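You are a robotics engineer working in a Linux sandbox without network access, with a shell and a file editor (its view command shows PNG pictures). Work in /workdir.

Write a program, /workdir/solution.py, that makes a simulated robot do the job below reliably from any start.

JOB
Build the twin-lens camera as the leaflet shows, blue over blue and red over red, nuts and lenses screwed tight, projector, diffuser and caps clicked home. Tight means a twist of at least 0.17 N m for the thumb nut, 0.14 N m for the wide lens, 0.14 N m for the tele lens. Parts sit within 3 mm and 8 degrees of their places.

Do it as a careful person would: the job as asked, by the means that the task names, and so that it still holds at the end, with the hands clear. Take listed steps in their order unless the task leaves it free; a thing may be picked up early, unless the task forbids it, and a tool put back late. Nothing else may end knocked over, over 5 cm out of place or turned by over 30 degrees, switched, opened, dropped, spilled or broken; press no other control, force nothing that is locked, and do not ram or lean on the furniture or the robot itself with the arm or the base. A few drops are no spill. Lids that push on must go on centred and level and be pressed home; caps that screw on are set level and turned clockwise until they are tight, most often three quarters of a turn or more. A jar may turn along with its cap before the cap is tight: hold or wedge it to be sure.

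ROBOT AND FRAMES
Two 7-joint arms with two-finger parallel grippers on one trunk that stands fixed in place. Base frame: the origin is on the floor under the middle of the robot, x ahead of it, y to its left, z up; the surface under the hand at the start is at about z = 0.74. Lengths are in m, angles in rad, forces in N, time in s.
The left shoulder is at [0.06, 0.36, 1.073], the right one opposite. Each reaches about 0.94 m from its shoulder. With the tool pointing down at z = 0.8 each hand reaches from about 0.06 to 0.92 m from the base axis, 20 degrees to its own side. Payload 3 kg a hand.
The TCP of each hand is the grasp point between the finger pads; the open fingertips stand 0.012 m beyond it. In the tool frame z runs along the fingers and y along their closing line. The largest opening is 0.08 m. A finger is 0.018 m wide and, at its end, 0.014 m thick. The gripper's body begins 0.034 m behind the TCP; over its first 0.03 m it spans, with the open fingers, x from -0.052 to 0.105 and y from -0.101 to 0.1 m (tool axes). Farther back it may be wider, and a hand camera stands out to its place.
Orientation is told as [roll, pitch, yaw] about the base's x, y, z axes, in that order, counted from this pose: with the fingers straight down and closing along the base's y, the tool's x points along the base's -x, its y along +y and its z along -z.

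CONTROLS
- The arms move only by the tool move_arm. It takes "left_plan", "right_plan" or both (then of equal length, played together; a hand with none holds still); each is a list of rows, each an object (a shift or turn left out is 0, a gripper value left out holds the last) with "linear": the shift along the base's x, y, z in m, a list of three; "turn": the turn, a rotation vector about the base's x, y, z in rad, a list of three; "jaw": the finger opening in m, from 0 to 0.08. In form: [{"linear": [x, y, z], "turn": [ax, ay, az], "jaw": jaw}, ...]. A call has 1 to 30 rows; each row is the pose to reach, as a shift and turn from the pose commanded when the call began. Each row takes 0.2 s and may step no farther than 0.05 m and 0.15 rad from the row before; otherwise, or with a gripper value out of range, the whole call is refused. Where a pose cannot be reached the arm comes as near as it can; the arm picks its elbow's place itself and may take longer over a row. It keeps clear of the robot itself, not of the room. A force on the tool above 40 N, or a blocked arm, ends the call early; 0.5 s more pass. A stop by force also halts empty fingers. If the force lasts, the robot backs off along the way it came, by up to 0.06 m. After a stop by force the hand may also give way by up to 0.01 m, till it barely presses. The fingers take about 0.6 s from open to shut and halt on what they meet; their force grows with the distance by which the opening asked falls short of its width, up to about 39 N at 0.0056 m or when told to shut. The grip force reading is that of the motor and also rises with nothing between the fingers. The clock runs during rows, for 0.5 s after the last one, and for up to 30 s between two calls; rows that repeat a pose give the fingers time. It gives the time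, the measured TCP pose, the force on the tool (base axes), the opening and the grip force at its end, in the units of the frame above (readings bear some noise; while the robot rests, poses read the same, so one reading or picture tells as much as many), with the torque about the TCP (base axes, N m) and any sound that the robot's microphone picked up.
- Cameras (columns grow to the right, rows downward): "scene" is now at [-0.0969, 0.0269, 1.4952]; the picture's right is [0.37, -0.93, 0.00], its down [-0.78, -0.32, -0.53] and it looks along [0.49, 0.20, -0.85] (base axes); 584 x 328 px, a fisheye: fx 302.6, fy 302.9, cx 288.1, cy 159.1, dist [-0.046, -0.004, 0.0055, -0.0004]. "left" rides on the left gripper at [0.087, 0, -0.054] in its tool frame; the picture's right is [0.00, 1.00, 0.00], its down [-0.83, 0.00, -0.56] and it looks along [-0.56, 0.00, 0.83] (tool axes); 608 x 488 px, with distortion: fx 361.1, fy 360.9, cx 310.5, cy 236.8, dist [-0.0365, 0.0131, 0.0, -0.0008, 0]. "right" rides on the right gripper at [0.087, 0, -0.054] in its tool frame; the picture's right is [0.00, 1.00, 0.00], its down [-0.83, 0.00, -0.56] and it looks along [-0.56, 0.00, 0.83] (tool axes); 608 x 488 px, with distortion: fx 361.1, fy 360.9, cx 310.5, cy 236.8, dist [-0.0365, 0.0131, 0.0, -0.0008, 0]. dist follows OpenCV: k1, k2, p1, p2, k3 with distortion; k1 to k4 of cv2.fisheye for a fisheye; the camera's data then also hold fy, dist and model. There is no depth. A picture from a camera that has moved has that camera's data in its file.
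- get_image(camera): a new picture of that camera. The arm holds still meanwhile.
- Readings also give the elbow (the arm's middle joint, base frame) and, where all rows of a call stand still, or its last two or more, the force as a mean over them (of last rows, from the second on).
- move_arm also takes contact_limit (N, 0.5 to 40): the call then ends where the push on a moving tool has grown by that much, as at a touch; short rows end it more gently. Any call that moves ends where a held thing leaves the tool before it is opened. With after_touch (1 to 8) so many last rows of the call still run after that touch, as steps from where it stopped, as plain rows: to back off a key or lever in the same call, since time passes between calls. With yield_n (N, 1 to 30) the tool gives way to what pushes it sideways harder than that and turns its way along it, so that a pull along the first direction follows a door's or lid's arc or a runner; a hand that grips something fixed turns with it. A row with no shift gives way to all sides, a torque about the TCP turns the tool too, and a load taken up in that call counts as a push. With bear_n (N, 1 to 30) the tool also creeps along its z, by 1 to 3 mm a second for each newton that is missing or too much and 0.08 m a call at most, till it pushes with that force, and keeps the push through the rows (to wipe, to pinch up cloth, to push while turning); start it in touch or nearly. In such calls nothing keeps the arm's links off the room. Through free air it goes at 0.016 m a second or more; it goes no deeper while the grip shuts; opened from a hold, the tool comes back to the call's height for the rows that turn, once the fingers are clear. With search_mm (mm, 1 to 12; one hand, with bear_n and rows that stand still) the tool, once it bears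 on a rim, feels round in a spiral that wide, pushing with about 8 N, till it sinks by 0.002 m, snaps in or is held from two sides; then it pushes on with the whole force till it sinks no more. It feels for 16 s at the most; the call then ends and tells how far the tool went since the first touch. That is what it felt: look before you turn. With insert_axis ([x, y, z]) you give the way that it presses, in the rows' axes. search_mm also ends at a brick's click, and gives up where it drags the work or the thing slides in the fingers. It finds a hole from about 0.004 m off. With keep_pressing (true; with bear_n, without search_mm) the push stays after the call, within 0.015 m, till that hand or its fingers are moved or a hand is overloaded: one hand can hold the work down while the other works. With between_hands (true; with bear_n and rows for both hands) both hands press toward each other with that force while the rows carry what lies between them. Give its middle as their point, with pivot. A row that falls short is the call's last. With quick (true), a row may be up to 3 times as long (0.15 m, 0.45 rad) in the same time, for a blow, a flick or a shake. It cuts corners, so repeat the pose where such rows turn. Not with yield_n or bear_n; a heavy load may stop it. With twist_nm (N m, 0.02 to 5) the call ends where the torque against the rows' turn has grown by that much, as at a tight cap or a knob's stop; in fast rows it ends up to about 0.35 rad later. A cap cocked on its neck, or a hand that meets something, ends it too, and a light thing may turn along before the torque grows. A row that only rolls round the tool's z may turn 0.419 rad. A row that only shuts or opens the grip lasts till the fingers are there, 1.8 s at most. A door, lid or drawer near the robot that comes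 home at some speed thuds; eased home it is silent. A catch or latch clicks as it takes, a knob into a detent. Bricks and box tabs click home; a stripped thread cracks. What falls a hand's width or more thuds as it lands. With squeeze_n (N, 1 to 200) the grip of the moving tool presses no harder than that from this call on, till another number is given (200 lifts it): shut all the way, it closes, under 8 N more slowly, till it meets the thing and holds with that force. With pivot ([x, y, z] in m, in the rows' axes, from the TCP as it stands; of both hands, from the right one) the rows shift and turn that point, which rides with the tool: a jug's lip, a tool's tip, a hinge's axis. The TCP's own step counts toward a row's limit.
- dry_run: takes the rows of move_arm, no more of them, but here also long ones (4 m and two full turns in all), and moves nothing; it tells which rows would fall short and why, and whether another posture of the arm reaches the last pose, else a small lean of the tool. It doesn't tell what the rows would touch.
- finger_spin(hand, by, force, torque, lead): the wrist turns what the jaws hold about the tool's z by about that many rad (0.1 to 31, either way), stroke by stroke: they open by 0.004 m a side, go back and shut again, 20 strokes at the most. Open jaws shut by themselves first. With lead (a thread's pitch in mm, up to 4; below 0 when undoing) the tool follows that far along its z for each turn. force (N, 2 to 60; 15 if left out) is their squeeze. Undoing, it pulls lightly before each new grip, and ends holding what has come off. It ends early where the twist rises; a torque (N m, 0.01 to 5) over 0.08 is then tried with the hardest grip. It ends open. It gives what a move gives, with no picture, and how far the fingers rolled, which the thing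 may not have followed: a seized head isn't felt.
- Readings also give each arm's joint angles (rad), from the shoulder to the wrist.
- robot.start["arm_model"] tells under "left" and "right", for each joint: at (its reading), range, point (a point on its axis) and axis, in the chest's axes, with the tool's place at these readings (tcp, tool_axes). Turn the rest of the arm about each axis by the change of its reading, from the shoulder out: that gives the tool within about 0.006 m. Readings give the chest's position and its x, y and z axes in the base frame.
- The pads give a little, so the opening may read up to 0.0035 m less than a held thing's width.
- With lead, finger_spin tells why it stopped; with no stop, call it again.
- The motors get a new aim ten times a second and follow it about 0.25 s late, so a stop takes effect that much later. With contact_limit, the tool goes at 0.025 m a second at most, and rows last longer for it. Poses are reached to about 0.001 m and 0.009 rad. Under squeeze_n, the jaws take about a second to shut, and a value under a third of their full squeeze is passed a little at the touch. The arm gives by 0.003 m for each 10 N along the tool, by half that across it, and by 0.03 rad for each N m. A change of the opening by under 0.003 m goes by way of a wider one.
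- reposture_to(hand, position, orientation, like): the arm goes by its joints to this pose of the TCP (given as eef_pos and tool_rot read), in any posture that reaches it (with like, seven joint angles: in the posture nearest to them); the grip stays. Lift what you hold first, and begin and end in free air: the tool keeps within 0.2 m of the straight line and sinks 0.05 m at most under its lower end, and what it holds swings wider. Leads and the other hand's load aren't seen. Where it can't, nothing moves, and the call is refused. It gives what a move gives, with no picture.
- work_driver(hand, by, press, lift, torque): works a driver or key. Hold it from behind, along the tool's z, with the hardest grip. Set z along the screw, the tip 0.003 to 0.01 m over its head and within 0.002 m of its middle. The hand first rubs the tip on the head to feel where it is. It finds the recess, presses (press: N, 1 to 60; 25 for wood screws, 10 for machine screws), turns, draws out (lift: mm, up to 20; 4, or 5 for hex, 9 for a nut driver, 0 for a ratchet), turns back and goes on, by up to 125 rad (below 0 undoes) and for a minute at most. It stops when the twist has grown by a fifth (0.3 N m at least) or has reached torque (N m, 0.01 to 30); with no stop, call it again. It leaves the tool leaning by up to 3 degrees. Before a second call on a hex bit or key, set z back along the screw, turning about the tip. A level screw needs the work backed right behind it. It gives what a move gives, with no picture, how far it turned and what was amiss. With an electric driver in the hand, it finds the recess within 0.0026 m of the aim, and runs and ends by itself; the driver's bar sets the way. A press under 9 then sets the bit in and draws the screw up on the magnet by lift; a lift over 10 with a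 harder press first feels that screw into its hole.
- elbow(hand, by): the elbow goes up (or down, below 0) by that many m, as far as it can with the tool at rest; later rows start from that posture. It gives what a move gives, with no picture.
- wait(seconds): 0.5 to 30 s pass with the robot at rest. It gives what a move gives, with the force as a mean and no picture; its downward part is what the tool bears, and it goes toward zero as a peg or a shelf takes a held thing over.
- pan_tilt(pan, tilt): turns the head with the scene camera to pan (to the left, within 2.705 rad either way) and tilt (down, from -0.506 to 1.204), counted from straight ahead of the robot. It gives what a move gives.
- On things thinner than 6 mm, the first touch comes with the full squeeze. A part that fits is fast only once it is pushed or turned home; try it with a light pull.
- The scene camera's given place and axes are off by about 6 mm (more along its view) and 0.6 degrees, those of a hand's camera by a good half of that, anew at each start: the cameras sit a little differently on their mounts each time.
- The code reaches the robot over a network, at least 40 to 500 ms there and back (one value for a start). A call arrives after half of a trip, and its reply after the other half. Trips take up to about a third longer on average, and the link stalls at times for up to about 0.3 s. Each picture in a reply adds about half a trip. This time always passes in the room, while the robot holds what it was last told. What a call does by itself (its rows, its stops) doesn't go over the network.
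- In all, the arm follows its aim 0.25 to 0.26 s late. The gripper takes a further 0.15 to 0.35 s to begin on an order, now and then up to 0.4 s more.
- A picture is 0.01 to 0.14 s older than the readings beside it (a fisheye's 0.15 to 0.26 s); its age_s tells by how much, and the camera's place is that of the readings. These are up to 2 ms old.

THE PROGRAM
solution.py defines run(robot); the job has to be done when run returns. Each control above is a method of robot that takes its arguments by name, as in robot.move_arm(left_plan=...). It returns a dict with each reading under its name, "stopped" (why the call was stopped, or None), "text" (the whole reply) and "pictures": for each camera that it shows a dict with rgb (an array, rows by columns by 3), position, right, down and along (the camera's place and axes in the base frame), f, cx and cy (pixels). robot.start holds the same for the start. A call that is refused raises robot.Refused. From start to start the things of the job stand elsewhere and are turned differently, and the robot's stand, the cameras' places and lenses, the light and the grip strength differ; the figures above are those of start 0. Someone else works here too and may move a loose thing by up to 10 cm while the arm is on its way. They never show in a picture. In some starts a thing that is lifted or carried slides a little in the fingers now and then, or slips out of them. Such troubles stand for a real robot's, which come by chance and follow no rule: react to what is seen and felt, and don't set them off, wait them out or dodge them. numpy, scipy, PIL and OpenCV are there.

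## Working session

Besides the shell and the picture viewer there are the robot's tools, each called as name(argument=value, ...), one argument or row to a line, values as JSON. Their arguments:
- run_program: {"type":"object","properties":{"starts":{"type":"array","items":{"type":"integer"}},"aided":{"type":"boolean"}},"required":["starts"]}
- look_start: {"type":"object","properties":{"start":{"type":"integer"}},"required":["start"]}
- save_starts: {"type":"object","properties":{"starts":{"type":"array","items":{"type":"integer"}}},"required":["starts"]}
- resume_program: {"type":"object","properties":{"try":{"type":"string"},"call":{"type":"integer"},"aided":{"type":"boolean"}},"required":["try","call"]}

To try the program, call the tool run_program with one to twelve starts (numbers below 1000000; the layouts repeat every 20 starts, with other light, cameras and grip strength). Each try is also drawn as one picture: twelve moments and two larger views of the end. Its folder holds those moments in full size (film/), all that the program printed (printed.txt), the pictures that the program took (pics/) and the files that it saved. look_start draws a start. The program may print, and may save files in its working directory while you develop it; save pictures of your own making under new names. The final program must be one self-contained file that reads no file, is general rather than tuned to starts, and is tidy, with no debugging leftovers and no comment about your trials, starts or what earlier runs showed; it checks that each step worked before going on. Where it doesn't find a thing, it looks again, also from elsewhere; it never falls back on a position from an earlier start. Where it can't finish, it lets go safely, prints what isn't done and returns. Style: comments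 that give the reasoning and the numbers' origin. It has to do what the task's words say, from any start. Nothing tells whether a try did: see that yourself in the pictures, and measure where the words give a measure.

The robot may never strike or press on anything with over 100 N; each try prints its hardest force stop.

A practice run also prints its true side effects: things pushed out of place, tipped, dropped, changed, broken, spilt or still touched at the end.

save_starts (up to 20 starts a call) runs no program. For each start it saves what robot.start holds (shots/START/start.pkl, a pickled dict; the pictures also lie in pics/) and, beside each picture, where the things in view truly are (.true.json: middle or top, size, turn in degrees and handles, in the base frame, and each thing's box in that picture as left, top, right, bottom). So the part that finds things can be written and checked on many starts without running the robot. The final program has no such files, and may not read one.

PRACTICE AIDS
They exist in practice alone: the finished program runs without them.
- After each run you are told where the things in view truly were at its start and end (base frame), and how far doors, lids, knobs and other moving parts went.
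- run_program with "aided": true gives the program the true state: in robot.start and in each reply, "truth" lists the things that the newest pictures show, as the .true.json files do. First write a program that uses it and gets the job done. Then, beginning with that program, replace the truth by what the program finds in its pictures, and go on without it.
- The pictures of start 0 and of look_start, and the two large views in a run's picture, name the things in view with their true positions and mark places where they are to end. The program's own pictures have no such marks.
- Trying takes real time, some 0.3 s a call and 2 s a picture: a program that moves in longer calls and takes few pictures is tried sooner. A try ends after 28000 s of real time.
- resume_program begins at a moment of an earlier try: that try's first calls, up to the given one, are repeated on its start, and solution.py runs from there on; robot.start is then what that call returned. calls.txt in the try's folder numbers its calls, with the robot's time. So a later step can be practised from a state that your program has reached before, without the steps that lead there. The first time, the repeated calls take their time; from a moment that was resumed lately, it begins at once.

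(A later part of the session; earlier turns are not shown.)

View /tmp/a.png

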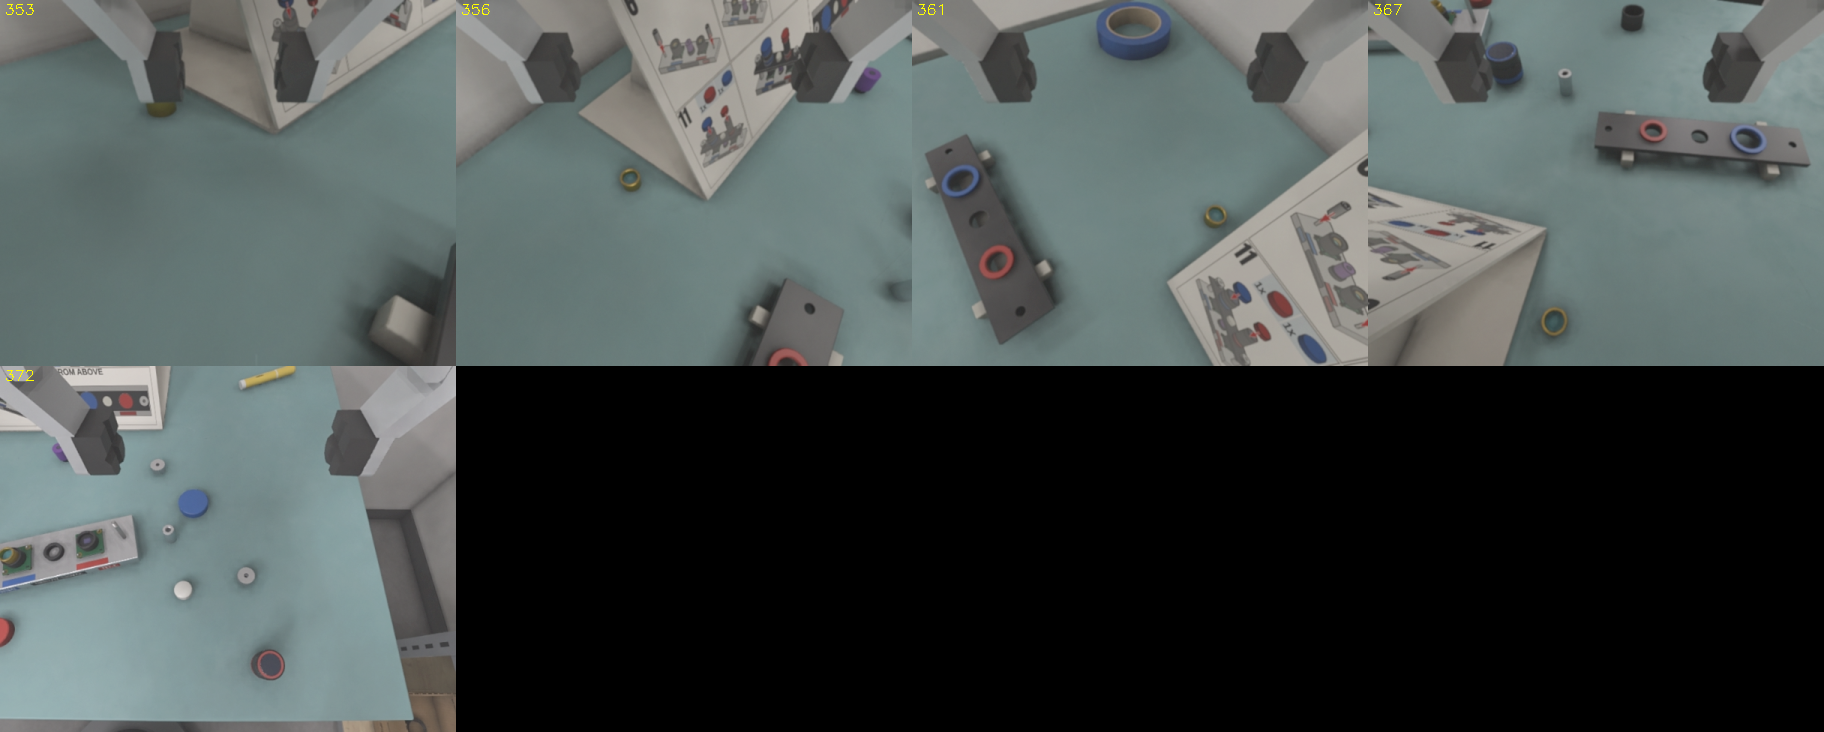

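```bash
cd /workdir && ls src dev && wc -l src/* && cat build.sh && cat src/p3_find.py
```

```text
dev:
ba.py
base.py
cam.py
debug.py
digest.sh
drops.py
ed.py
ends.py
final_a.py
inject.py
joints.py
mech.py
mech2.py
mkresume.py
pics.py
py
replay.py
t_218.py
t_cal.py
t_case.py
t_det.py
t_det2.py
t_dim.py
t_dim2.py
t_dim3.py
t_dim4.py
t_gold.py
t_hunt.py
t_map.py
t_plan.py
tcp.py
tight.py
track.py
truth.py
util.py
vis.py
x_drop.py
x_hand.py
x_lean.py
x_topple.py
x_twist.py

src:
p0_head.py
p1_models.py
p2_vision.py
p3_find.py
p3b_fallen.py
p4_arm.py
p5_bench.py
p6_job.py
    41 src/p0_head.py
   217 src/p1_models.py
   315 src/p2_vision.py
   188 src/p3_find.py
   164 src/p3b_fallen.py
   202 src/p4_arm.py
   358 src/p5_bench.py
   495 src/p6_job.py
  1980 total
#!/bin/bash
# ./build.sh [final]
cd /workdir
if [ "$1" = final ]; then cat src/p*.py | grep -v '#DBG$' > solution.py; else cat src/p*.py dev/debug.py $1 > solution.py; fi
python -m py_compile solution.py && wc -l solution.py; rm -rf __pycache__


# ---------------------------------------------------------------- finding

# For each small part, the colour of a blob that gives it away, the blob's height over the
# table, and the least and greatest width that the blob may have (mm).
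SEEDS = {"board": (GREEN, 2, 15, 50), "filter": (GOLD, 8, 10, 30), "baffle": (DARK, 12, 22, 55),
         "projector": (PURPLE, 17, 14, 38), "spacer": (HOLE, 30, 3, 13), "nut": (HOLE, 14, 3, 11),
         "diffuser": (LIGHT, 12, 16, 36), "wide": (DARK, 24, 28, 70), "tele": (DARK, 32, 26, 70),
         "blue cap": (BLUE, 7, 32, 60), "red cap": (RED, 7, 26, 50)}
# Whole parts in plain sight match at over 0.85; other things that are taken for them, under 0.7.
GOOD_MATCH = 0.72
# Parts that are not round, with the turn after which they look the same again.
KEYED = {"base": 2 * np.pi, "plate": 2 * np.pi, "board": np.pi}
# The leaflet's face as measured in pictures: width, height, and how far it leans back (rad).
LEAFLET = 0.42, 0.265, 0.47


def blobs(view, colour, level, least, most):
    """Where blobs of this colour and width (mm) would lie if they were at this level."""
    mask = view.masks[colour].astype(np.uint8)
    if colour == HOLE:
        mask &= cv2.blur(view.masks[LIGHT].astype(np.float32), (15, 15)) > 0.4
    elif colour == GREEN:
        # A board's barrel splits its green into corners, which are joined again here.
        mask = cv2.morphologyEx(mask, cv2.MORPH_OPEN, np.ones((3, 3), np.uint8))
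        mask |= view.masks[DARK] & (cv2.dilate(mask, np.ones((9, 9), np.uint8)) > 0)
    _, _, stats, centres = cv2.connectedComponentsWithStats(mask)
    if len(stats) < 2:
        return np.zeros((0, 3))
    places = view.on_level(centres[1:], level)
    distance = (places - view.position) @ view.axes[:, 2]
    width = np.sqrt(stats[1:, cv2.CC_STAT_AREA] * 4 / np.pi) * distance / view.focal[0] / MM
    return places[(width > least) & (width < most) & (distance < 0.6)]


def in_sight(view, thing, others=()):
    """The share of the thing's outline that is in the picture and hidden by nothing else."""
    points = thing.edges(view.position)[0][::3]
    hidden = view.cast([view.hand, *others], points - view.position)[0] < 0.995
    return float((view.inside(view.project(points), 2) & ~hidden).mean())


def spread_of(thing, shift=3 * MM, turn=0.05):
    """The prior for a thing that stands level at a known height."""
    return shift, shift, 0, 0, 0, turn if thing.kind in KEYED else 0


def gold_share(view, thing, others):
    points, colours = stencil(view, thing, others, halo=False)
    return agreement(view, points[colours == GOLD], colours[colours == GOLD])


def locate(view, thing, reach, others=(), swing=0.1):
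    """The thing fitted to the view, and its match.

    It is looked for within reach (m) and swing (rad) of where it is thought to be.
    """
    others, turns = list(others), (0,)
    if thing.kind in KEYED:
        # Steps that move the thing's rim by about 2.5 mm, the smallest turns first.
        turns = np.arange(0, swing, 2.5 * MM / thing.radius)
        turns = np.c_[turns, -turns].ravel()[1:]
    thing = slide(view, thing, reach, turns, others)
    thing, _ = fit([view], thing, spread_of(thing), others)
    if thing.kind == "board":
        # Only the two gold rings tell a board from itself a quarter turn on. A finger may hide
        # them, so it takes gold that is really seen to change the yaw.
        turned = thing.moved(0, UP * np.pi / 2)
        if gold_share(view, turned, others) > gold_share(view, thing, others) + 0.2:
            thing = turned
    return thing, match(view, thing, others, halo=True)


def guesses(view, kind, table):
    """Rough places for a kind of part; base and plate bear blue and red 100 mm apart."""
    if kind in SEEDS:
        colour, level, least, most = SEEDS[kind]
        return [Thing(kind, [x, y, table]) for x, y, _ in
                blobs(view, colour, table + level * MM, least, most)]
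    found = []
    level, aside = (18, 29.5) if kind == "base" else (9, 0)
    for foot in (0,) if kind == "base" else (PLATE_REST,):
        for blue in blobs(view, BLUE, table + (foot + level) * MM, 12, 40):
            for red in blobs(view, RED, table + (foot + level) * MM, 12, 40):
                if abs(flat(red - blue) - 2 * EYE_X * MM) < 8 * MM:
                    axes = rz(np.arctan2(*(red - blue)[1::-1]))
                    middle = (red + blue) / 2 + axes @ [0, aside * MM, -level * MM]
                    found.append(Thing(kind, middle, axes))
    return found


def detect(view, kinds, table, others=()):
    """All things of these kinds that the view shows well, with their matches."""
    found, others = [], list(others)
    for kind in kinds:
        for guess in guesses(view, kind, table):
            if in_sight(view, guess, others) < 0.6 or match(view, guess, others, True) == 0 \
                    and kind in ("spacer", "nut"):
                continue
            reach, swing = (12 * MM, np.pi / 2) if kind == "board" else (7 * MM, 0.03)
            thing, score = locate(view, guess, reach, others, swing)
            if score > GOOD_MATCH and in_sight(view, thing, others) > 0.7:
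                found.append((score, thing))
    return found


def footprint_gap(thing, points):
    """How far points lie, seen from above, outside the thing; negative inside."""
    local, solid = thing.local(np.atleast_2d(points))[:, :2], thing.solids[0]
    if solid.half is None:
        return np.linalg.norm(local, axis=1) - thing.radius
    return (abs(local) - solid.half).max(1)


def elect(sightings, wanted):
    """Picks the things that most and best sightings agree on; wanted lists a kind for each."""
    def support(thing):
        return sum(score - 0.65 for score, other in sightings if other.kind == thing.kind
                   and np.linalg.norm(other.position - thing.position) < 12 * MM)

    chosen, wanted = [], list(wanted)
    for _, thing in sorted(sightings, key=lambda s: (s[1].kind in SEEDS, -support(s[1]), -s[0])):
        if thing.kind in wanted and all(footprint_gap(c, thing.position) > 3 * MM for c in chosen):
            wanted.remove(thing.kind)
            chosen.append(thing)
    return chosen


class Ground:
    """A plan of the table in cells of 4 mm, made from the survey's views."""

    CELL = 4 * MM

    def __init__(self, level, views):
        xs, ys = np.arange(0.1, 1.05, self.CELL), np.arange(-0.75, 0.95, self.CELL)
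        self.cells = grid(xs, ys, [level]).reshape(len(xs), -1, 3)
        self.bare, self.seen = np.zeros((2, len(xs), len(ys)), bool)
        for view in views:
            pixels = np.rint(view.project(self.cells)).astype(int)
            inside = view.inside(pixels) & ((self.cells - view.position) @ view.axes[:, 2] > 0)
            bare = cv2.medianBlur(view.masks[TABLE].astype(np.uint8), 3) > 0
            self.seen |= inside
            self.bare[inside] |= bare[pixels[inside][:, 1], pixels[inside][:, 0]]
        # Specks of teal are not the table; gaps in it of up to 100 mm are where things stand.
        table = cv2.morphologyEx(self.bare.astype(np.uint8), cv2.MORPH_OPEN, np.ones((7, 7)))
        table = cv2.morphologyEx(table, cv2.MORPH_CLOSE, np.ones((25, 25)))
        self.leaflet, edge = np.zeros((0, 3)), self.leaflet_edge()
        if edge:
            (middle, heading), (width, height, lean) = edge, LEAFLET
            _, side, up = grid([0], np.linspace(-width / 2, width / 2, 43),
                               np.linspace(0, height, 40)).T
            self.leaflet = middle + np.c_[up * np.tan(lean), side, up] @ rz(heading).T
            depth, side, _ = np.moveaxis((self.cells - middle) @ rz(heading), 2, 0)
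            table[(depth > 0) & (abs(side) < width / 2 + depth + 0.01)] = 0
        self.inland = cv2.distanceTransform(table, cv2.DIST_L2, 5) * self.CELL

    def holds(self, places):
        """Whether places are on the table, at least 6 mm from its edge and from the leaflet."""
        at = np.rint((places - self.cells[0, 0])[:, :2] / self.CELL).astype(int) + 1
        at = np.clip(at, 0, np.add(self.inland.shape, 1))
        return np.pad(self.inland, 1)[tuple(at.T)] > 6 * MM

    def around(self, point, radius):
        cells = self.cells[self.inland > 0]
        return cells[np.hypot(*(cells - point)[:, :2].T) < radius]

    def leaflet_edge(self):
        """The middle and heading of the leaflet's lower edge, or None.

        That edge is 420 mm long, with bare table before it and beside it but none behind.
        """
        sign = np.where(self.bare, 1.0, -1.0) * self.seen
        steps = np.arange(-66, 67) * self.CELL
        offsets, best = grid(steps, steps, [0]), (0.7, None)
        for heading in np.radians(np.arange(-46, 47, 2)):
            depth, side, _ = abs(offsets @ rz(heading)).T
            behind = (offsets @ rz(heading))[:, 0] > 0
            zones = ((1, ~behind & (depth < 0.012) & (side < 0.21)),
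                     (-1, behind & (depth < 0.012) & (side < 0.21)),
                     (-1, behind & (depth < 0.06) & (side < 0.21)),
                     (1, (depth < 0.016) & (side > 0.21) & (side < 0.24)))
            kernel = sum(want * zone / zone.sum() for want, zone in zones) / len(zones)
            score = cv2.filter2D(sign, -1, kernel.reshape(len(steps), -1),
                                 borderType=cv2.BORDER_CONSTANT)
            if score.max() > best[0]:
                best = score.max(), (self.cells.reshape(-1, 3)[score.argmax()], heading)
        return best[1]
```

```bash
cd /workdir && cat src/p3b_fallen.py
```

```text
# ---------------------------------------------------------------- finding what has fallen

# Parts that are the same either way up.
TWO_WAY = ("filter", "baffle", "spacer")
# In a hunt, parts score 0.6 to 1 in their true poses, and other things under 0.55.
LIKELY, SURE = 0.56, 0.68


def surface(things, places, side=1):
    """The level of the things' top (or, with side -1, underside) at each place; else infinite."""
    levels = np.full(len(places), -side * np.inf)
    # Rays from 100 m off are as good as parallel.
    eye = places.mean(0) + UP * side * 100
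    for thing in things:
        hits = places[:, 2] + side * 100 * (1 - thing.cast(eye, places - eye)[0])
        levels = np.maximum(levels, hits) if side > 0 else np.minimum(levels, hits)
    return levels


class Clues:
    """What a view shows that the known things don't account for."""

    def __init__(self, view, known, ground):
        self.view = view
        # What each pixel should show, worked out at half the resolution.
        columns, rows = (np.arange(0.5, size, 2) for size in view.size)
        pixels = grid(rows, columns)[:, ::-1]
        rays, depth = view.rays(pixels), np.full(len(pixels), np.inf)
        colour = np.where(ground.holds(view.on_level(pixels, ground.cells[0, 0, 2])), TABLE, ANY)
        for thing in known + [view.hand]:
            outline = view.project(thing.corners())
            near = ((pixels > outline.min(0) - 9) & (pixels < outline.max(0) + 9)).all(1)
            near = np.flatnonzero(near | (thing is view.hand))
            hit, shade = thing.cast(view.position, rays[near])
            first = hit < depth[near]
            depth[near[first]], colour[near[first]] = hit[first], shade[first]
        colour = np.kron(colour.reshape(len(rows), -1), np.ones((2, 2))).astype(np.uint8)
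        # Things are known to 2 px, so a pixel may have any colour that is foreseen that near.
        wide, narrow = np.ones((5, 5), np.uint8), np.ones((3, 3), np.uint8)
        foreseen = [cv2.dilate((colour == c).astype(np.uint8), wide) > 0 for c in range(ANY + 1)]
        self.odd = ~(foreseen & view.masks).any(0) & ~view.masks[TABLE]
        # Edges are sorted into eight directions and spread by 2 px; foreseen ones count half.
        angles = np.arange(8) * np.pi / 8
        normals = np.c_[np.cos(angles), np.sin(angles)]
        slopes = np.sqrt(abs(slope_tensor(view) @ squares(normals).T))
        edges = slopes / (slopes + 4) * (slopes / (slopes.max(2, keepdims=True) + 1e-6)) ** 4
        borderland = np.sum(foreseen, 0) > 1
        edges[borderland] /= 2
        self.edges = cv2.GaussianBlur(cv2.dilate(edges.astype(np.float32), narrow), (0, 0), 1.2)
        # A light part on the light base shows by its edges alone.
        self.odd_edges = (edges.max(2) > 0.55) & ~borderland & (colour == LIGHT)
        # A polished wall may mirror the table, but more often it doesn't.
        self.masks = np.dstack([*view.masks[:ANY], 1 - view.masks[TABLE] / 2]).astype(np.float16)

    def read(self, image, points, *index):
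        at = np.clip(np.rint(self.view.project(points)).astype(int), 0, self.view.size - 1)
        return image[(at[..., 1], at[..., 0], *index)]

    def oddness(self, kind, places):
        """The share of odd pixels in a part's colours round each place; NaN where out of sight."""
        view = self.view
        colours = list({c for solid in MODELS[kind] for c in (solid.top, solid.wall)} - {ANY})
        odd = (self.odd | self.odd_edges) & view.masks[colours].any(0)
        blur = 0.5 * Thing(kind, UP).radius * view.focal[0] / (view.position[2] - places[0, 2])
        shares = self.read(cv2.GaussianBlur(odd.astype(np.float32), (0, 0), blur), places)
        hidden = view.cast([view.hand], places - view.position)[0] < 1
        return np.where(view.inside(view.project(places), 8) & ~hidden, shares, np.nan)

    def rate(self, thing, shifts):
        """Three shares for each shift of the thing: of its borders that lie on edges, of its area
        that has its colours, and of its surroundings in which nothing odd is left."""
        points, _, normals = borders(self.view, thing, [], 2)
        area, colours = stencil(self.view, thing, [], True, 500)
        own = colours != TABLE
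        if len(points) < 8 or own.all() or not own.any():
            return np.zeros((3, len(shifts)))
        few, shifts = slice(None, None, 1 + len(points) // 60), shifts[:, None]
        directions = np.rint(np.arctan2(*normals[few].T[::-1]) / np.pi * 8).astype(int) % 8
        return np.array([self.read(self.edges, shifts + points[few], directions).mean(1),
                         self.read(self.masks, shifts + area[own], colours[own]).mean(1),
                         1 - self.read(self.odd, shifts + area[~own]).mean(1)])


def suspects(clues, kind, known, cells):
    """Where, among these cells of the table, the views show something like this part."""
    level = cells[0, 2]
    if kind == "plate":
        return [guess for lift in (0, 0.04) for clue in clues
                for guess in guesses(clue.view, kind, level + lift)
                if np.hypot(*(cells - guess.position)[:, :2].T).min() < Ground.CELL]
    part = Thing(kind, UP)
    heights = np.maximum(surface(known, cells), level) + min(part.radius, part.height / 2)
    shares = np.array([clue.oddness(kind, np.c_[cells[:, :2], heights]) for clue in clues])
    # Of places that are equally odd, those that more views show come first.
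    shares, found = np.nansum(shares, 0) / (np.isfinite(shares).sum(0) + 0.5), []
    while shares.max() > 0.1 and len(found) < 8:
        found.append(Thing(kind, cells[shares.argmax()]))
        found[-1].sh = shares.max()  #DBG
        shares[np.hypot(*(cells - found[-1].position)[:, :2].T) < max(0.022, part.radius * 1.5)] = 0
    return found


def attitudes(thing):
    """The ways in which a part may lie, 15 degrees apart. The long plate is taken to lie face up
    at about its given yaw, and needs finer steps."""
    if thing.kind == "plate":
        angles = grid([0], np.arange(-20, 21, 2.5), np.arange(-30, 31, 15))
        return thing.axes @ Rotation.from_euler("ZYX", angles, degrees=True).as_matrix()
    angles = [(heading, tilt, roll) for tilt in range(0, 91 if thing.kind in TWO_WAY else 181, 15)
              for heading in np.linspace(0, 360, round(23 * np.sin(np.radians(tilt))) + 1, False)
              for roll in ((0, 30, 60) if thing.kind == "board" else (0,))]
    return Rotation.from_euler("ZYZ", angles, degrees=True).as_matrix()


def hunt(clues, suspect, known, level, seats=()):
    """The part in its likeliest pose within 18 mm of a suspect place, with a score up to about 1.

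    Each attitude is tried at places 3 mm apart, resting on the table or on known things; the best
    are fitted to all views at once. Seats are further poses to try, in which it rests in a hole.
    """
    clues = [clue for clue in clues if in_sight(clue.view, suspect) > 0.6] or clues
    views, cell, origin = [clue.view for clue in clues], 3 * MM, suspect.position
    span, here = np.arange(-50, 51), np.zeros((1, 3))
    levels = np.maximum(level, surface(known, origin + grid(span, span, [0]) * cell))
    levels = levels.reshape(len(span), -1)

    def resting(thing, steps):
        near = span[abs(span) * cell < np.hypot(thing.radius, thing.height / 2)]
        own = thing.middle + grid(near, near, [0]) * cell
        under = surface([thing], own, -1)
        at = np.rint((own[np.isfinite(under)] - origin) / cell + steps[:, None]).astype(int)
        at = np.clip(at + 50, 0, 100)
        lifts = (levels[at[..., 0], at[..., 1]] - under[np.isfinite(under)]).max(1)
        return steps * cell + UP * lifts[:, None]

    steps, ranked = grid(span[44:-44], span[44:-44], [0]), []
    for axes in attitudes(suspect):
        thing = Thing(suspect.kind, origin - axes[:, 2] * suspect.height / 2, axes)
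        shifts = resting(thing, steps)
        usual = UP * np.median(shifts[:, 2])
        rating = sum(clue.rate(thing.moved(usual), shifts - usual).sum(0) for clue in clues)
        ranked.append((rating.max(), thing.moved(shifts[rating.argmax()])))
    ranked = [thing for _, thing in sorted(ranked, key=lambda entry: -entry[0])]
    on_end = [thing for thing in ranked if abs(thing.axes[2, 2]) > 0.99999]
    found = []
    for start in [*seats, *on_end, *(thing for thing in ranked[:14] if thing not in on_end)]:
        # On end is how most parts come to rest: that is kept exactly, and preferred a little.
        square = start in on_end or start in seats
        swing = 0 if square else 0.2
        spread = 3 * MM, 3 * MM, 3 * MM, swing, swing, 0.2 if start.kind in KEYED else 0
        thing, share = fit(views, start, spread, known, start.axes, (5, 3, 2, 1.5))
        _, colours, halo = np.mean([clue.rate(thing, here)[:, 0] for clue in clues], 0)
        gap = 0 if start in seats else abs(resting(thing, here)[0, 2]) / MM
        odd = np.nan_to_num([clue.oddness(thing.kind, thing.middle[None]) for clue in clues]).mean()
        score = (share * np.sqrt(colours * halo) + 0.1 * odd + 0.04 * square
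                 - 0.05 * np.clip(gap - 1.5, 0, 5))
        count = sum(len(borders(view, thing, known, 3)[0]) for view in views)
        found.append(((score - 0.36) * count, score, thing))
        thing.info = share, colours, halo, gap  #DBG
    DBG["hunt"] = found  #DBG
    # Of two poses with the same outline, the one that accounts for more edges is the true one.
    return max(found, key=lambda entry: entry[0])[1:]
```

```bash
cd /workdir && cat src/p5_bench.py
```

```text
# ---------------------------------------------------------------- the bench

Grip = namedtuple("Grip", "tip width")
# How high over a part's foot the fingertips go, and how wide the part is there (mm). The tips
# are as low as lets them clear the part's neighbours once it is in place.
GRIPS = {kind: Grip(tip * MM, width * MM) for kind, (tip, width) in {
    "board": (5.5, 26.6), "filter": (8, 19.4), "baffle": (10, 33), "projector": (13, 21.4),
    "spacer": (15, 15.4), "plate": (-4, 47.6), "nut": (6, 23.6), "diffuser": (9, 23),
    "wide": (20, 39.8), "tele": (37, 31), "blue cap": (2.5, 45.6), "red cap": (2.5, 36.6)}.items()}
TIP = 12 * MM
# The fingers stand this much wider than a part when they come down round it, or let go of it.
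WIDE, AJAR = 14 * MM, 8 * MM
# The gripper as the other hand's camera shows it, 5 mm oversize: the slim body, the lump behind
# it, the camera on its stalk, the body's wider top, and the wrist.
BODY = [box((26, 106), -70, -29, ANY), box((29, 27), -70, -36, ANY, at=(-28, 0)),
        box((55, 20), -110, -37, ANY, at=(55, 0)), box((57, 106), -110, -65, ANY),
        box((85, 106), -250, -100, ANY)]
# A hand this high over the table passes over the leaflet.
OVERHEAD = 0.295


def landing(held):
    """How to set a held part down: the hand's pitch, the part's remaining lean as a share of the
    angle at which it would tip, and whether it will stand.

    The gripper may lean till it is 4 mm nearer the table than the part is. A part that gets well
    within its tipping angle that way will stand; any other is laid on its side.
    """
    pitches = np.arange(-0.6, 1.15, 0.01)
    downs = np.c_[-np.sin(pitches), 0 * pitches, np.cos(pitches)]
    gripper = gripper_at(np.zeros(6), 0).within(hand_at(np.zeros(6)))
    blocked = 9 * (gripper.extent(downs) > held.extent(downs) + 4 * MM)
    tilts = np.arccos(np.clip(-downs @ held.axes[:, 2], -1, 1))
    if held.kind in TWO_WAY:
        tilts = np.minimum(tilts, np.pi - tilts)
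    foot = held.solids[0].radius or held.solids[0].half.min()
    leans = tilts / np.arctan(foot / (0.55 * held.height)) + blocked
    stands = leans.min() < 0.7
    if not stands:
        leans = abs(tilts - np.pi / 2) / np.arctan(held.height / 2 / held.radius) + blocked
    return pitches[leans.argmin()], leans.min(), stands


class Bench:
    """What is known of the table, and the moves and looks that depend on it."""

    def __init__(self, robot):
        self.arms = [Arm(robot, side) for side in ("left", "right")]
        self.unparked = list(self.arms)
        self.table = 0.74
        self.ground = Ground(self.table, [])
        # The work is the base and all that is fitted to it.
        self.loose, self.work, self.fixed = [], [], []
        self.aim, self.shunned = None, []  # The pose being tried, and those that led to trouble.
        self.seats = []  # Where a part that slips from the fingers may drop into place.

    def things(self, near, without=None):
        """The known things that may be in the way of a hand or a look at this point."""
        return [thing for thing in self.loose + self.work + self.fixed if thing is not without
                and flat(thing.position - near[:3]) < 0.2 + thing.radius]

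    def obstacles(self, without=None):
        rims = [thing.edges(thing.position + UP)[0][::2]
                for thing in self.loose + self.work + self.fixed if thing is not without]
        return np.vstack(rims + [self.ground.leaflet])

    def gaps(self, pose, opening, points):
        """How much room the fingers' parts and the gripper's body have in this pose."""
        near = np.hypot(*(points - drawn_back(pose, 0.1)[:3])[:, :2].T) < 0.25
        return gripper_at(pose, opening).gaps(points[near])

    def merit(self, arm, pose, opening, points, room=0.5 * MM):
        """Rates a pose by its room, up to 15 mm, then by the arm's ease; None if it won't do."""
        strain = max(arm.strain(pose), arm.strain(drawn_back(pose, 0.06)))
        if np.isinf(strain) or gripper_at(pose, opening).bottom < self.table - MM / 2:
            return None
        gaps = self.gaps(pose, opening, points)
        if gaps.min() < room:
            return None
        troubles = sum(flat(pose - bad) < 0.03 and abs(pose[5] - bad[5]) < 0.5
                       for bad in self.shunned)
        # The logarithm makes the first millimetres of room count most.
        ease = 8 * MM * np.log(np.minimum(gaps / MM, 15) + 2).sum()
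        return ease - strain - troubles * 0.05

    def travel(self, arm, pose, opening=None):
        """Takes one hand to the pose, with the other one out of its way."""
        for other in [a for a in self.unparked if a is not arm]:
            self.park(other)
        self.unparked = [arm]
        self.cross(arm, pose, opening)
        if arm.pose[2] > pose[2] + 3 * MM:
            arm.go(pose)

    def cross(self, arm, pose, opening=None):
        """Goes to the pose, or to above it, just high enough to clear everything by 15 mm, and
        by 20 mm with a held part, which may slide down between the pads."""
        points, stops = self.obstacles(), np.array([arm.pose, pose])
        if abs(stops[:, 4]).max() > 0.3 and abs(pose - arm.pose)[3:].max() > 0.1:
            # The hand travels and turns upright, and leans only at the ends of its way.
            stops = stops[[0, 0, 1, 1]]
            stops[1:3, 3:5] = 0

        def clear(pose):
            moving = [gripper_at(pose, 0.08)] + ([arm.load(pose)] if arm.held else [])
            return (min(thing.bottom for thing in moving) > self.table + 10 * MM
                    and self.gaps(pose, max(arm.opening, opening or 0), points).min() > 15 * MM
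                    and all(load.gaps(points).min() > 20 * MM for load in moving[1:]))

        for level in np.arange(stops[:, 2].min(), 1.2, 0.01):
            stops[:, 2] = np.maximum(stops[:, 2], level)
            if all(map(clear, path_through(stops, 0.015))):
                break
        # Whatever falls from the hand rolls on at the hand's speed, so parts go at 0.1 m/s.
        for leg in np.split(stops, [3]):
            arm.go(*leg, jaw=opening, step=0.02 if arm.held else 0.045)
            arm.unwind()

    def park(self, arm):
        """Takes a hand up in front of its own shoulder, with its slim side to the other arm."""
        self.cross(arm, np.r_[0.6, 0.38 * arm.sign, self.table + 0.34, 0, 0, -arm.sign * np.pi / 2])

    def look_from(self, arm, pose):
        """Looks from this pose, or from as near to it as reach and room allow."""
        pose, points, opening = pose.copy(), self.obstacles(), None if arm.held else 0.08
        out = pose[:2] - arm.shoulder[:2]
        # Drawn in closer than 0.35 m, an arm throws its elbow out behind.
        pose[:2] = arm.shoulder[:2] + out * np.clip(flat(out), 0.35, REACH - 0.02) / flat(out)
        while self.gaps(pose, opening or arm.opening, points).min() < 15 * MM:
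            pose = raised(pose, 0.01)
        self.travel(arm, pose, opening)
        return arm.look()

    def nearest_arm(self, point):
        return min(self.arms, key=lambda arm: flat(point - arm.shoulder))

    # ------------------------------------------------------------ finding things

    def overviews(self, yaw):
        """Views of all that the arms reach. They slant by 23 degrees: steeper ones catch glare."""
        for arm, ys in zip(self.arms[::-1], ((-0.3, -0.08), (0.14, 0.36, 0.58))):
            for k, y in enumerate(ys):
                for x in (0.42, 0.55, 0.68)[::(-1) ** k]:
                    pose = np.r_[x, y, self.table + OVERHEAD, 0, 0.2, yaw * arm.sign]
                    yield arm, self.look_from(arm, pose)

    def views_round(self, point):
        """Views of a point's surroundings from three sides."""
        arm = self.nearest_arm(point)
        for turn in (0, 2, -2):
            yaw = arm.easy_yaw(point) + turn
            yield self.look_from(arm, np.r_[point + rz(yaw) @ (0, 0, 0.19), 0, 0.1, yaw])

    def survey(self, wanted):
        """Finds the wanted things and the leaflet, and calibrates both cameras on the way."""
        views, sightings = [], []
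        for yaw in (0, -1.2, 1):
            for arm, view in self.overviews(yaw):
                views.append((arm, view))
                sightings += detect(view, MODELS, self.table)
            self.ground = Ground(self.table, [view for _, view in views])
            if not self.take_stock(sightings, wanted):
                break
        if not self.work:
            raise Missing("the base was not found")
        for arm in self.arms:
            self.calibrate(arm)
        base, sightings = self.work, []
        for arm, view in views:
            view.remount(arm.mount)
            sightings += detect(view, MODELS, self.table)
        self.ground = Ground(self.table, [view for _, view in views])
        self.take_stock(sightings, wanted)
        self.work = base
        dbg_stock(self, sightings)  #DBG

    def take_stock(self, sightings, wanted):
        """Sets up the bench from the sightings; tells how many things are missing."""
        things = elect(sightings, wanted)
        self.work = [thing for thing in things if thing.kind == "base"]
        self.loose = [thing for thing in things if thing.kind != "base"]
        self.fixed = [Thing("rails", thing.position - UP * PLATE_REST * MM, thing.axes, RAILS)
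                      for thing in things if thing.kind == "plate"]
        return len(wanted) - len(things)

    def calibrate(self, arm):
        """Finds how the camera sits on the hand, from eight views round the base or a part."""
        thing = self.work[0]
        if flat(thing.position - arm.shoulder) > REACH - 0.05:
            thing = min(self.loose, key=lambda t: abs(flat(t.position - arm.shoulder) - 0.62))
        for _ in range(3):
            views = []
            for k, turn in enumerate(np.linspace(2.2, -2.2, 8)):
                yaw = arm.easy_yaw(thing.position) + turn
                aside = (0, 0.05 * (-1) ** k, 0.13 + 0.03 * (k % 3 == 0))
                pose = np.r_[thing.position + rz(yaw) @ aside, 0, 0, yaw]
                views.append(self.look_from(arm, pose))
            mount, found, share = fit_mount(views, thing, arm.mount,
                                            self.things(thing.position, thing))
            dbg("calibrate", arm.side, thing.kind, mount * 1000, found.position * 1000, share)  #DBG
            if share > 0.6:
                arm.mount = mount
                if thing is self.work[0]:
                    self.work = [found]
                return
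            thing = self.find_work()[0] if thing is self.work[0] else self.seek_anew(thing)
        raise Trouble(f"the {arm.side} camera could not be calibrated")

    def sites(self, kind, first):
        """Places at which to look closely for a part: this one, then any odd ones within 0.45 m."""
        yield np.r_[first[:2], self.table]
        for yaw in (0, -1):
            known = self.loose + self.work + self.fixed
            clues = [Clues(view, known, self.ground) for _, view in self.overviews(yaw)]
            for suspect in suspects(clues, kind, known, self.ground.around(first, 0.45))[:4]:
                yield np.r_[suspect.position[:2], self.table]

    def is_gone(self, part, views):
        """Whether the views show the place of a standing part, but none of them the part."""
        others = self.things(part.position, part)
        scores = [match(view, slide(view, part, 4 * MM, (0,), others), others, halo=True)
                  for view in views if in_sight(view, part, others) > 0.9]
        return self.stands(part) and max(scores, default=1) < 0.5

    def search(self, kind, site, gone):
        """The best find for a part round a site, with its score. What falls may push other things
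        aside: the work is followed, and loose parts that have left their places go to gone."""
        views = list(self.views_round(site))
        if flat(site - self.work[0].position) < 0.2:
            any(self.follow_work(view, []) for view in views)
        gone += [part for part in self.things(site)
                 if part in self.loose and self.is_gone(part, views)]
        self.loose = [part for part in self.loose if part not in gone]
        known = self.loose + self.work + self.fixed
        clues = [Clues(view, known, self.ground) for view in views]
        seats, best = [seat for seat in self.seats if seat.kind == kind], (0, None)
        for suspect in suspects(clues, kind, known, self.ground.around(site, 0.15)):
            if best[0] < SURE:
                best = max(best, hunt(clues, suspect, known, self.table, seats),
                           key=lambda found: found[0])
                dbg("seek", kind, suspect.position[:2] * 1000, round(best[0], 2), best[1].middle * 1000, round(np.degrees(best[1].tilt)), dbg_truth(best[1]))  #DBG
        return best

    def seek(self, kind, first):
        """Finds a part that is not on the bench's list, however it lies, and puts it there."""
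        gone = []
        for site in self.sites(kind, first):
            score, part = self.search(kind, site, gone)
            if 0.25 < score < SURE and flat(part.middle - site) > 0.04:
                score, part = self.search(kind, np.r_[part.middle[:2], self.table], gone)
            if score > LIKELY:
                # Nothing rests on the flat table with a lean of a few degrees.
                if part.tilt < 0.1 and abs(part.position[2] - self.table) < 2.5 * MM:
                    part = Thing(kind, [*part.position[:2], self.table], rz(part.yaw))
                self.loose.append(part)
                for other in gone:
                    dbg("gone", other.kind)  #DBG
                    self.seek(other.kind, other.middle)
                return part
        raise Missing(f"no {kind} was found")

    def seek_anew(self, part):
        self.loose.remove(part)
        return self.seek(part.kind, part.middle)

    def stands(self, part):
        """Whether the part is upright on the table; the plate may also be on its rails."""
        return part.tilt < 0.01 and part.position[2] < self.table + (PLATE_REST + 2) * MM

    def follow_work(self, view, others, reach=8 * MM, swing=0.06):
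        """Updates the work's place, since it slides at a light push; False if it is not seen."""
        whole = merged(self.work)
        others = others + [t for t in self.things(whole.position) if t not in self.work]
        starts = [whole, locate(view, whole, reach, others, swing)[0]]
        found, share = pin_down(view, starts, (5 * MM, 5 * MM, 0, 0, 0, 0.04), others)
        # Slivers of the parts inside may be too thin to show their colour.
        score = match(view, found, others, halo=True, floor=0.3)
        dbg("  work", (found.position - whole.position) * 1000, round(found.yaw - whole.yaw, 4), round(share, 2), round(score, 2), dbg_truth(self.work[0].within(whole).on(found)))  #DBG
        if share < 0.4 or score < 0.6:
            return False
        self.work = [thing.within(whole).on(found) for thing in self.work]
        return True

    def find_work(self):
        overviews = (view for yaw in (0, -1) for _, view in self.overviews(yaw))
        for view in chain(self.views_round(self.work[0].position), overviews):
            if self.follow_work(view, []) or self.follow_work(view, [], 0.12, 0.5):
                return self.work
        raise Missing("the base was not found again")

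    # ------------------------------------------------------------ choosing grips

    def grips(self, arm, part, leans=(0,)):
        """The ways to take a part from above: merit, pose and width; the best come first."""
        grip, points, found = GRIPS[part.kind], self.obstacles(part), []
        yaws, offsets = np.arange(0, 6.2, np.pi / 24), [0]
        if part.kind == "plate":
            # Only across its width, and anywhere between its rails.
            yaws, offsets = (0, np.pi), np.arange(-48, 49, 12) * MM
        elif part.kind == "board":
            # At these angles its barrel is narrowest; at others it turns between the pads.
            yaws = np.radians(np.arange(15, 360, 30))
        for yaw, lean, offset in grid(yaws, leans, offsets):
            # A leaning finger's corner, 9 mm off its middle, hangs lower than its tip would.
            position = part.point([offset, 0, grip.tip + TIP + 9 * MM * abs(lean)])
            turn = Rotation.from_matrix(part.axes) * Rotation.from_euler("yz", (lean, yaw))
            roll, pitch, yaw = turn.as_euler("xyz")
            pose = np.r_[position, roll, pitch, arm.wound(yaw, position)]
            pose = raised(pose, max(0, self.table + MM - hand_at(pose, grip.width + WIDE).bottom))
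            merit = self.merit(arm, pose, grip.width + WIDE, points)
            if merit is not None:
                found.append((merit - 0.03 * abs(lean) - 0.5 * abs(offset), pose, grip.width))
        return sorted(found, key=lambda option: -option[0])

    def rescues(self, arm, part):
        """The ways to take a small part however it lies: across its axis or by its ends, a board
        also by its edges. Those come first after which it can be set down most nearly upright."""
        tops = part.middle + grid(*[np.arange(-60, 61, 5) * MM] * 2, [0])
        tops[:, 2] = surface(self.things(part.middle, part), tops)
        points = np.vstack([self.obstacles(part), tops[np.isfinite(tops[:, 2])]])
        own, found = part.edges(part.middle + UP)[0], []
        level = min(part.axes.T[:2], key=lambda axis: abs(axis[2]))
        for yaw in np.arctan2(level[1], level[0]) + np.arange(24) * np.pi / 12:
            # How nearly the closing line runs along each of the part's axes.
            along = abs(rz(yaw)[:, 1] @ part.axes)
            holds = [(GRIPS[part.kind].width, share, along[2]) for share in (0.5, 0.75)]
            holds += [(part.height, 0.5, flat(along))]
            if part.kind == "board":
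                holds += [(2 * part.solids[0].half[0], 0.1, np.hypot(min(along[:2]), along[2]))]
            # The pads square a part that is up to 0.2 rad askew. The fingertips go 3 or 7 mm
            # past its middle.
            for width, share, skew in (hold for hold in holds if hold[2] < 0.2):
                for pitch, depth in grid(np.arange(-0.6, 0.7, 0.1), (3 * MM, 7 * MM)):
                    middle = part.point(UP * part.height * share)
                    pose = drawn_back(np.r_[middle, 0, pitch, arm.wound(yaw, middle)], TIP - depth)
                    merit = self.merit(arm, pose, width + WIDE, points)
                    if merit is not None and self.gaps(pose, width + AJAR, own).min() > 0:
                        _, lean, stands = landing(part.within(hand_at(pose)))
                        merit += 0.2 * stands - 0.05 * lean ** 2 - 0.01 * abs(pitch)
                        merit += 5 * depth - 0.1 * skew
                        found.append((merit, pose, width))
        return sorted(found, key=lambda option: -option[0])

    def free_places(self, part, arms, wish):
        """Places on bare table that these arms reach. Those come first that are near, have the
        wished room (m) round them, and are 0.1 m from the table's edge."""
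        bare = cv2.distanceTransform(self.ground.bare.astype(np.uint8), cv2.DIST_L2, 5)
        good = np.minimum(bare * Ground.CELL, self.ground.inland) > part.radius + 0.015
        for arm in arms:
            out = np.linalg.norm((self.ground.cells - arm.shoulder)[..., :2], axis=2)
            good &= (out > 0.33) & (out < 0.73)
        spots, inland = self.ground.cells[good][::7], self.ground.inland[good][::7]
        room = cKDTree(self.obstacles(part)[:, :2]).query(spots[:, :2])[0] - part.radius
        merits = (np.minimum(room, wish) + 0.6 * np.minimum(inland, 0.1)
                  - 0.1 * np.hypot(*(spots - part.position)[:, :2].T))
        return [spots[k] for k in np.argsort(-merits) if room[k] > 0.02]
```

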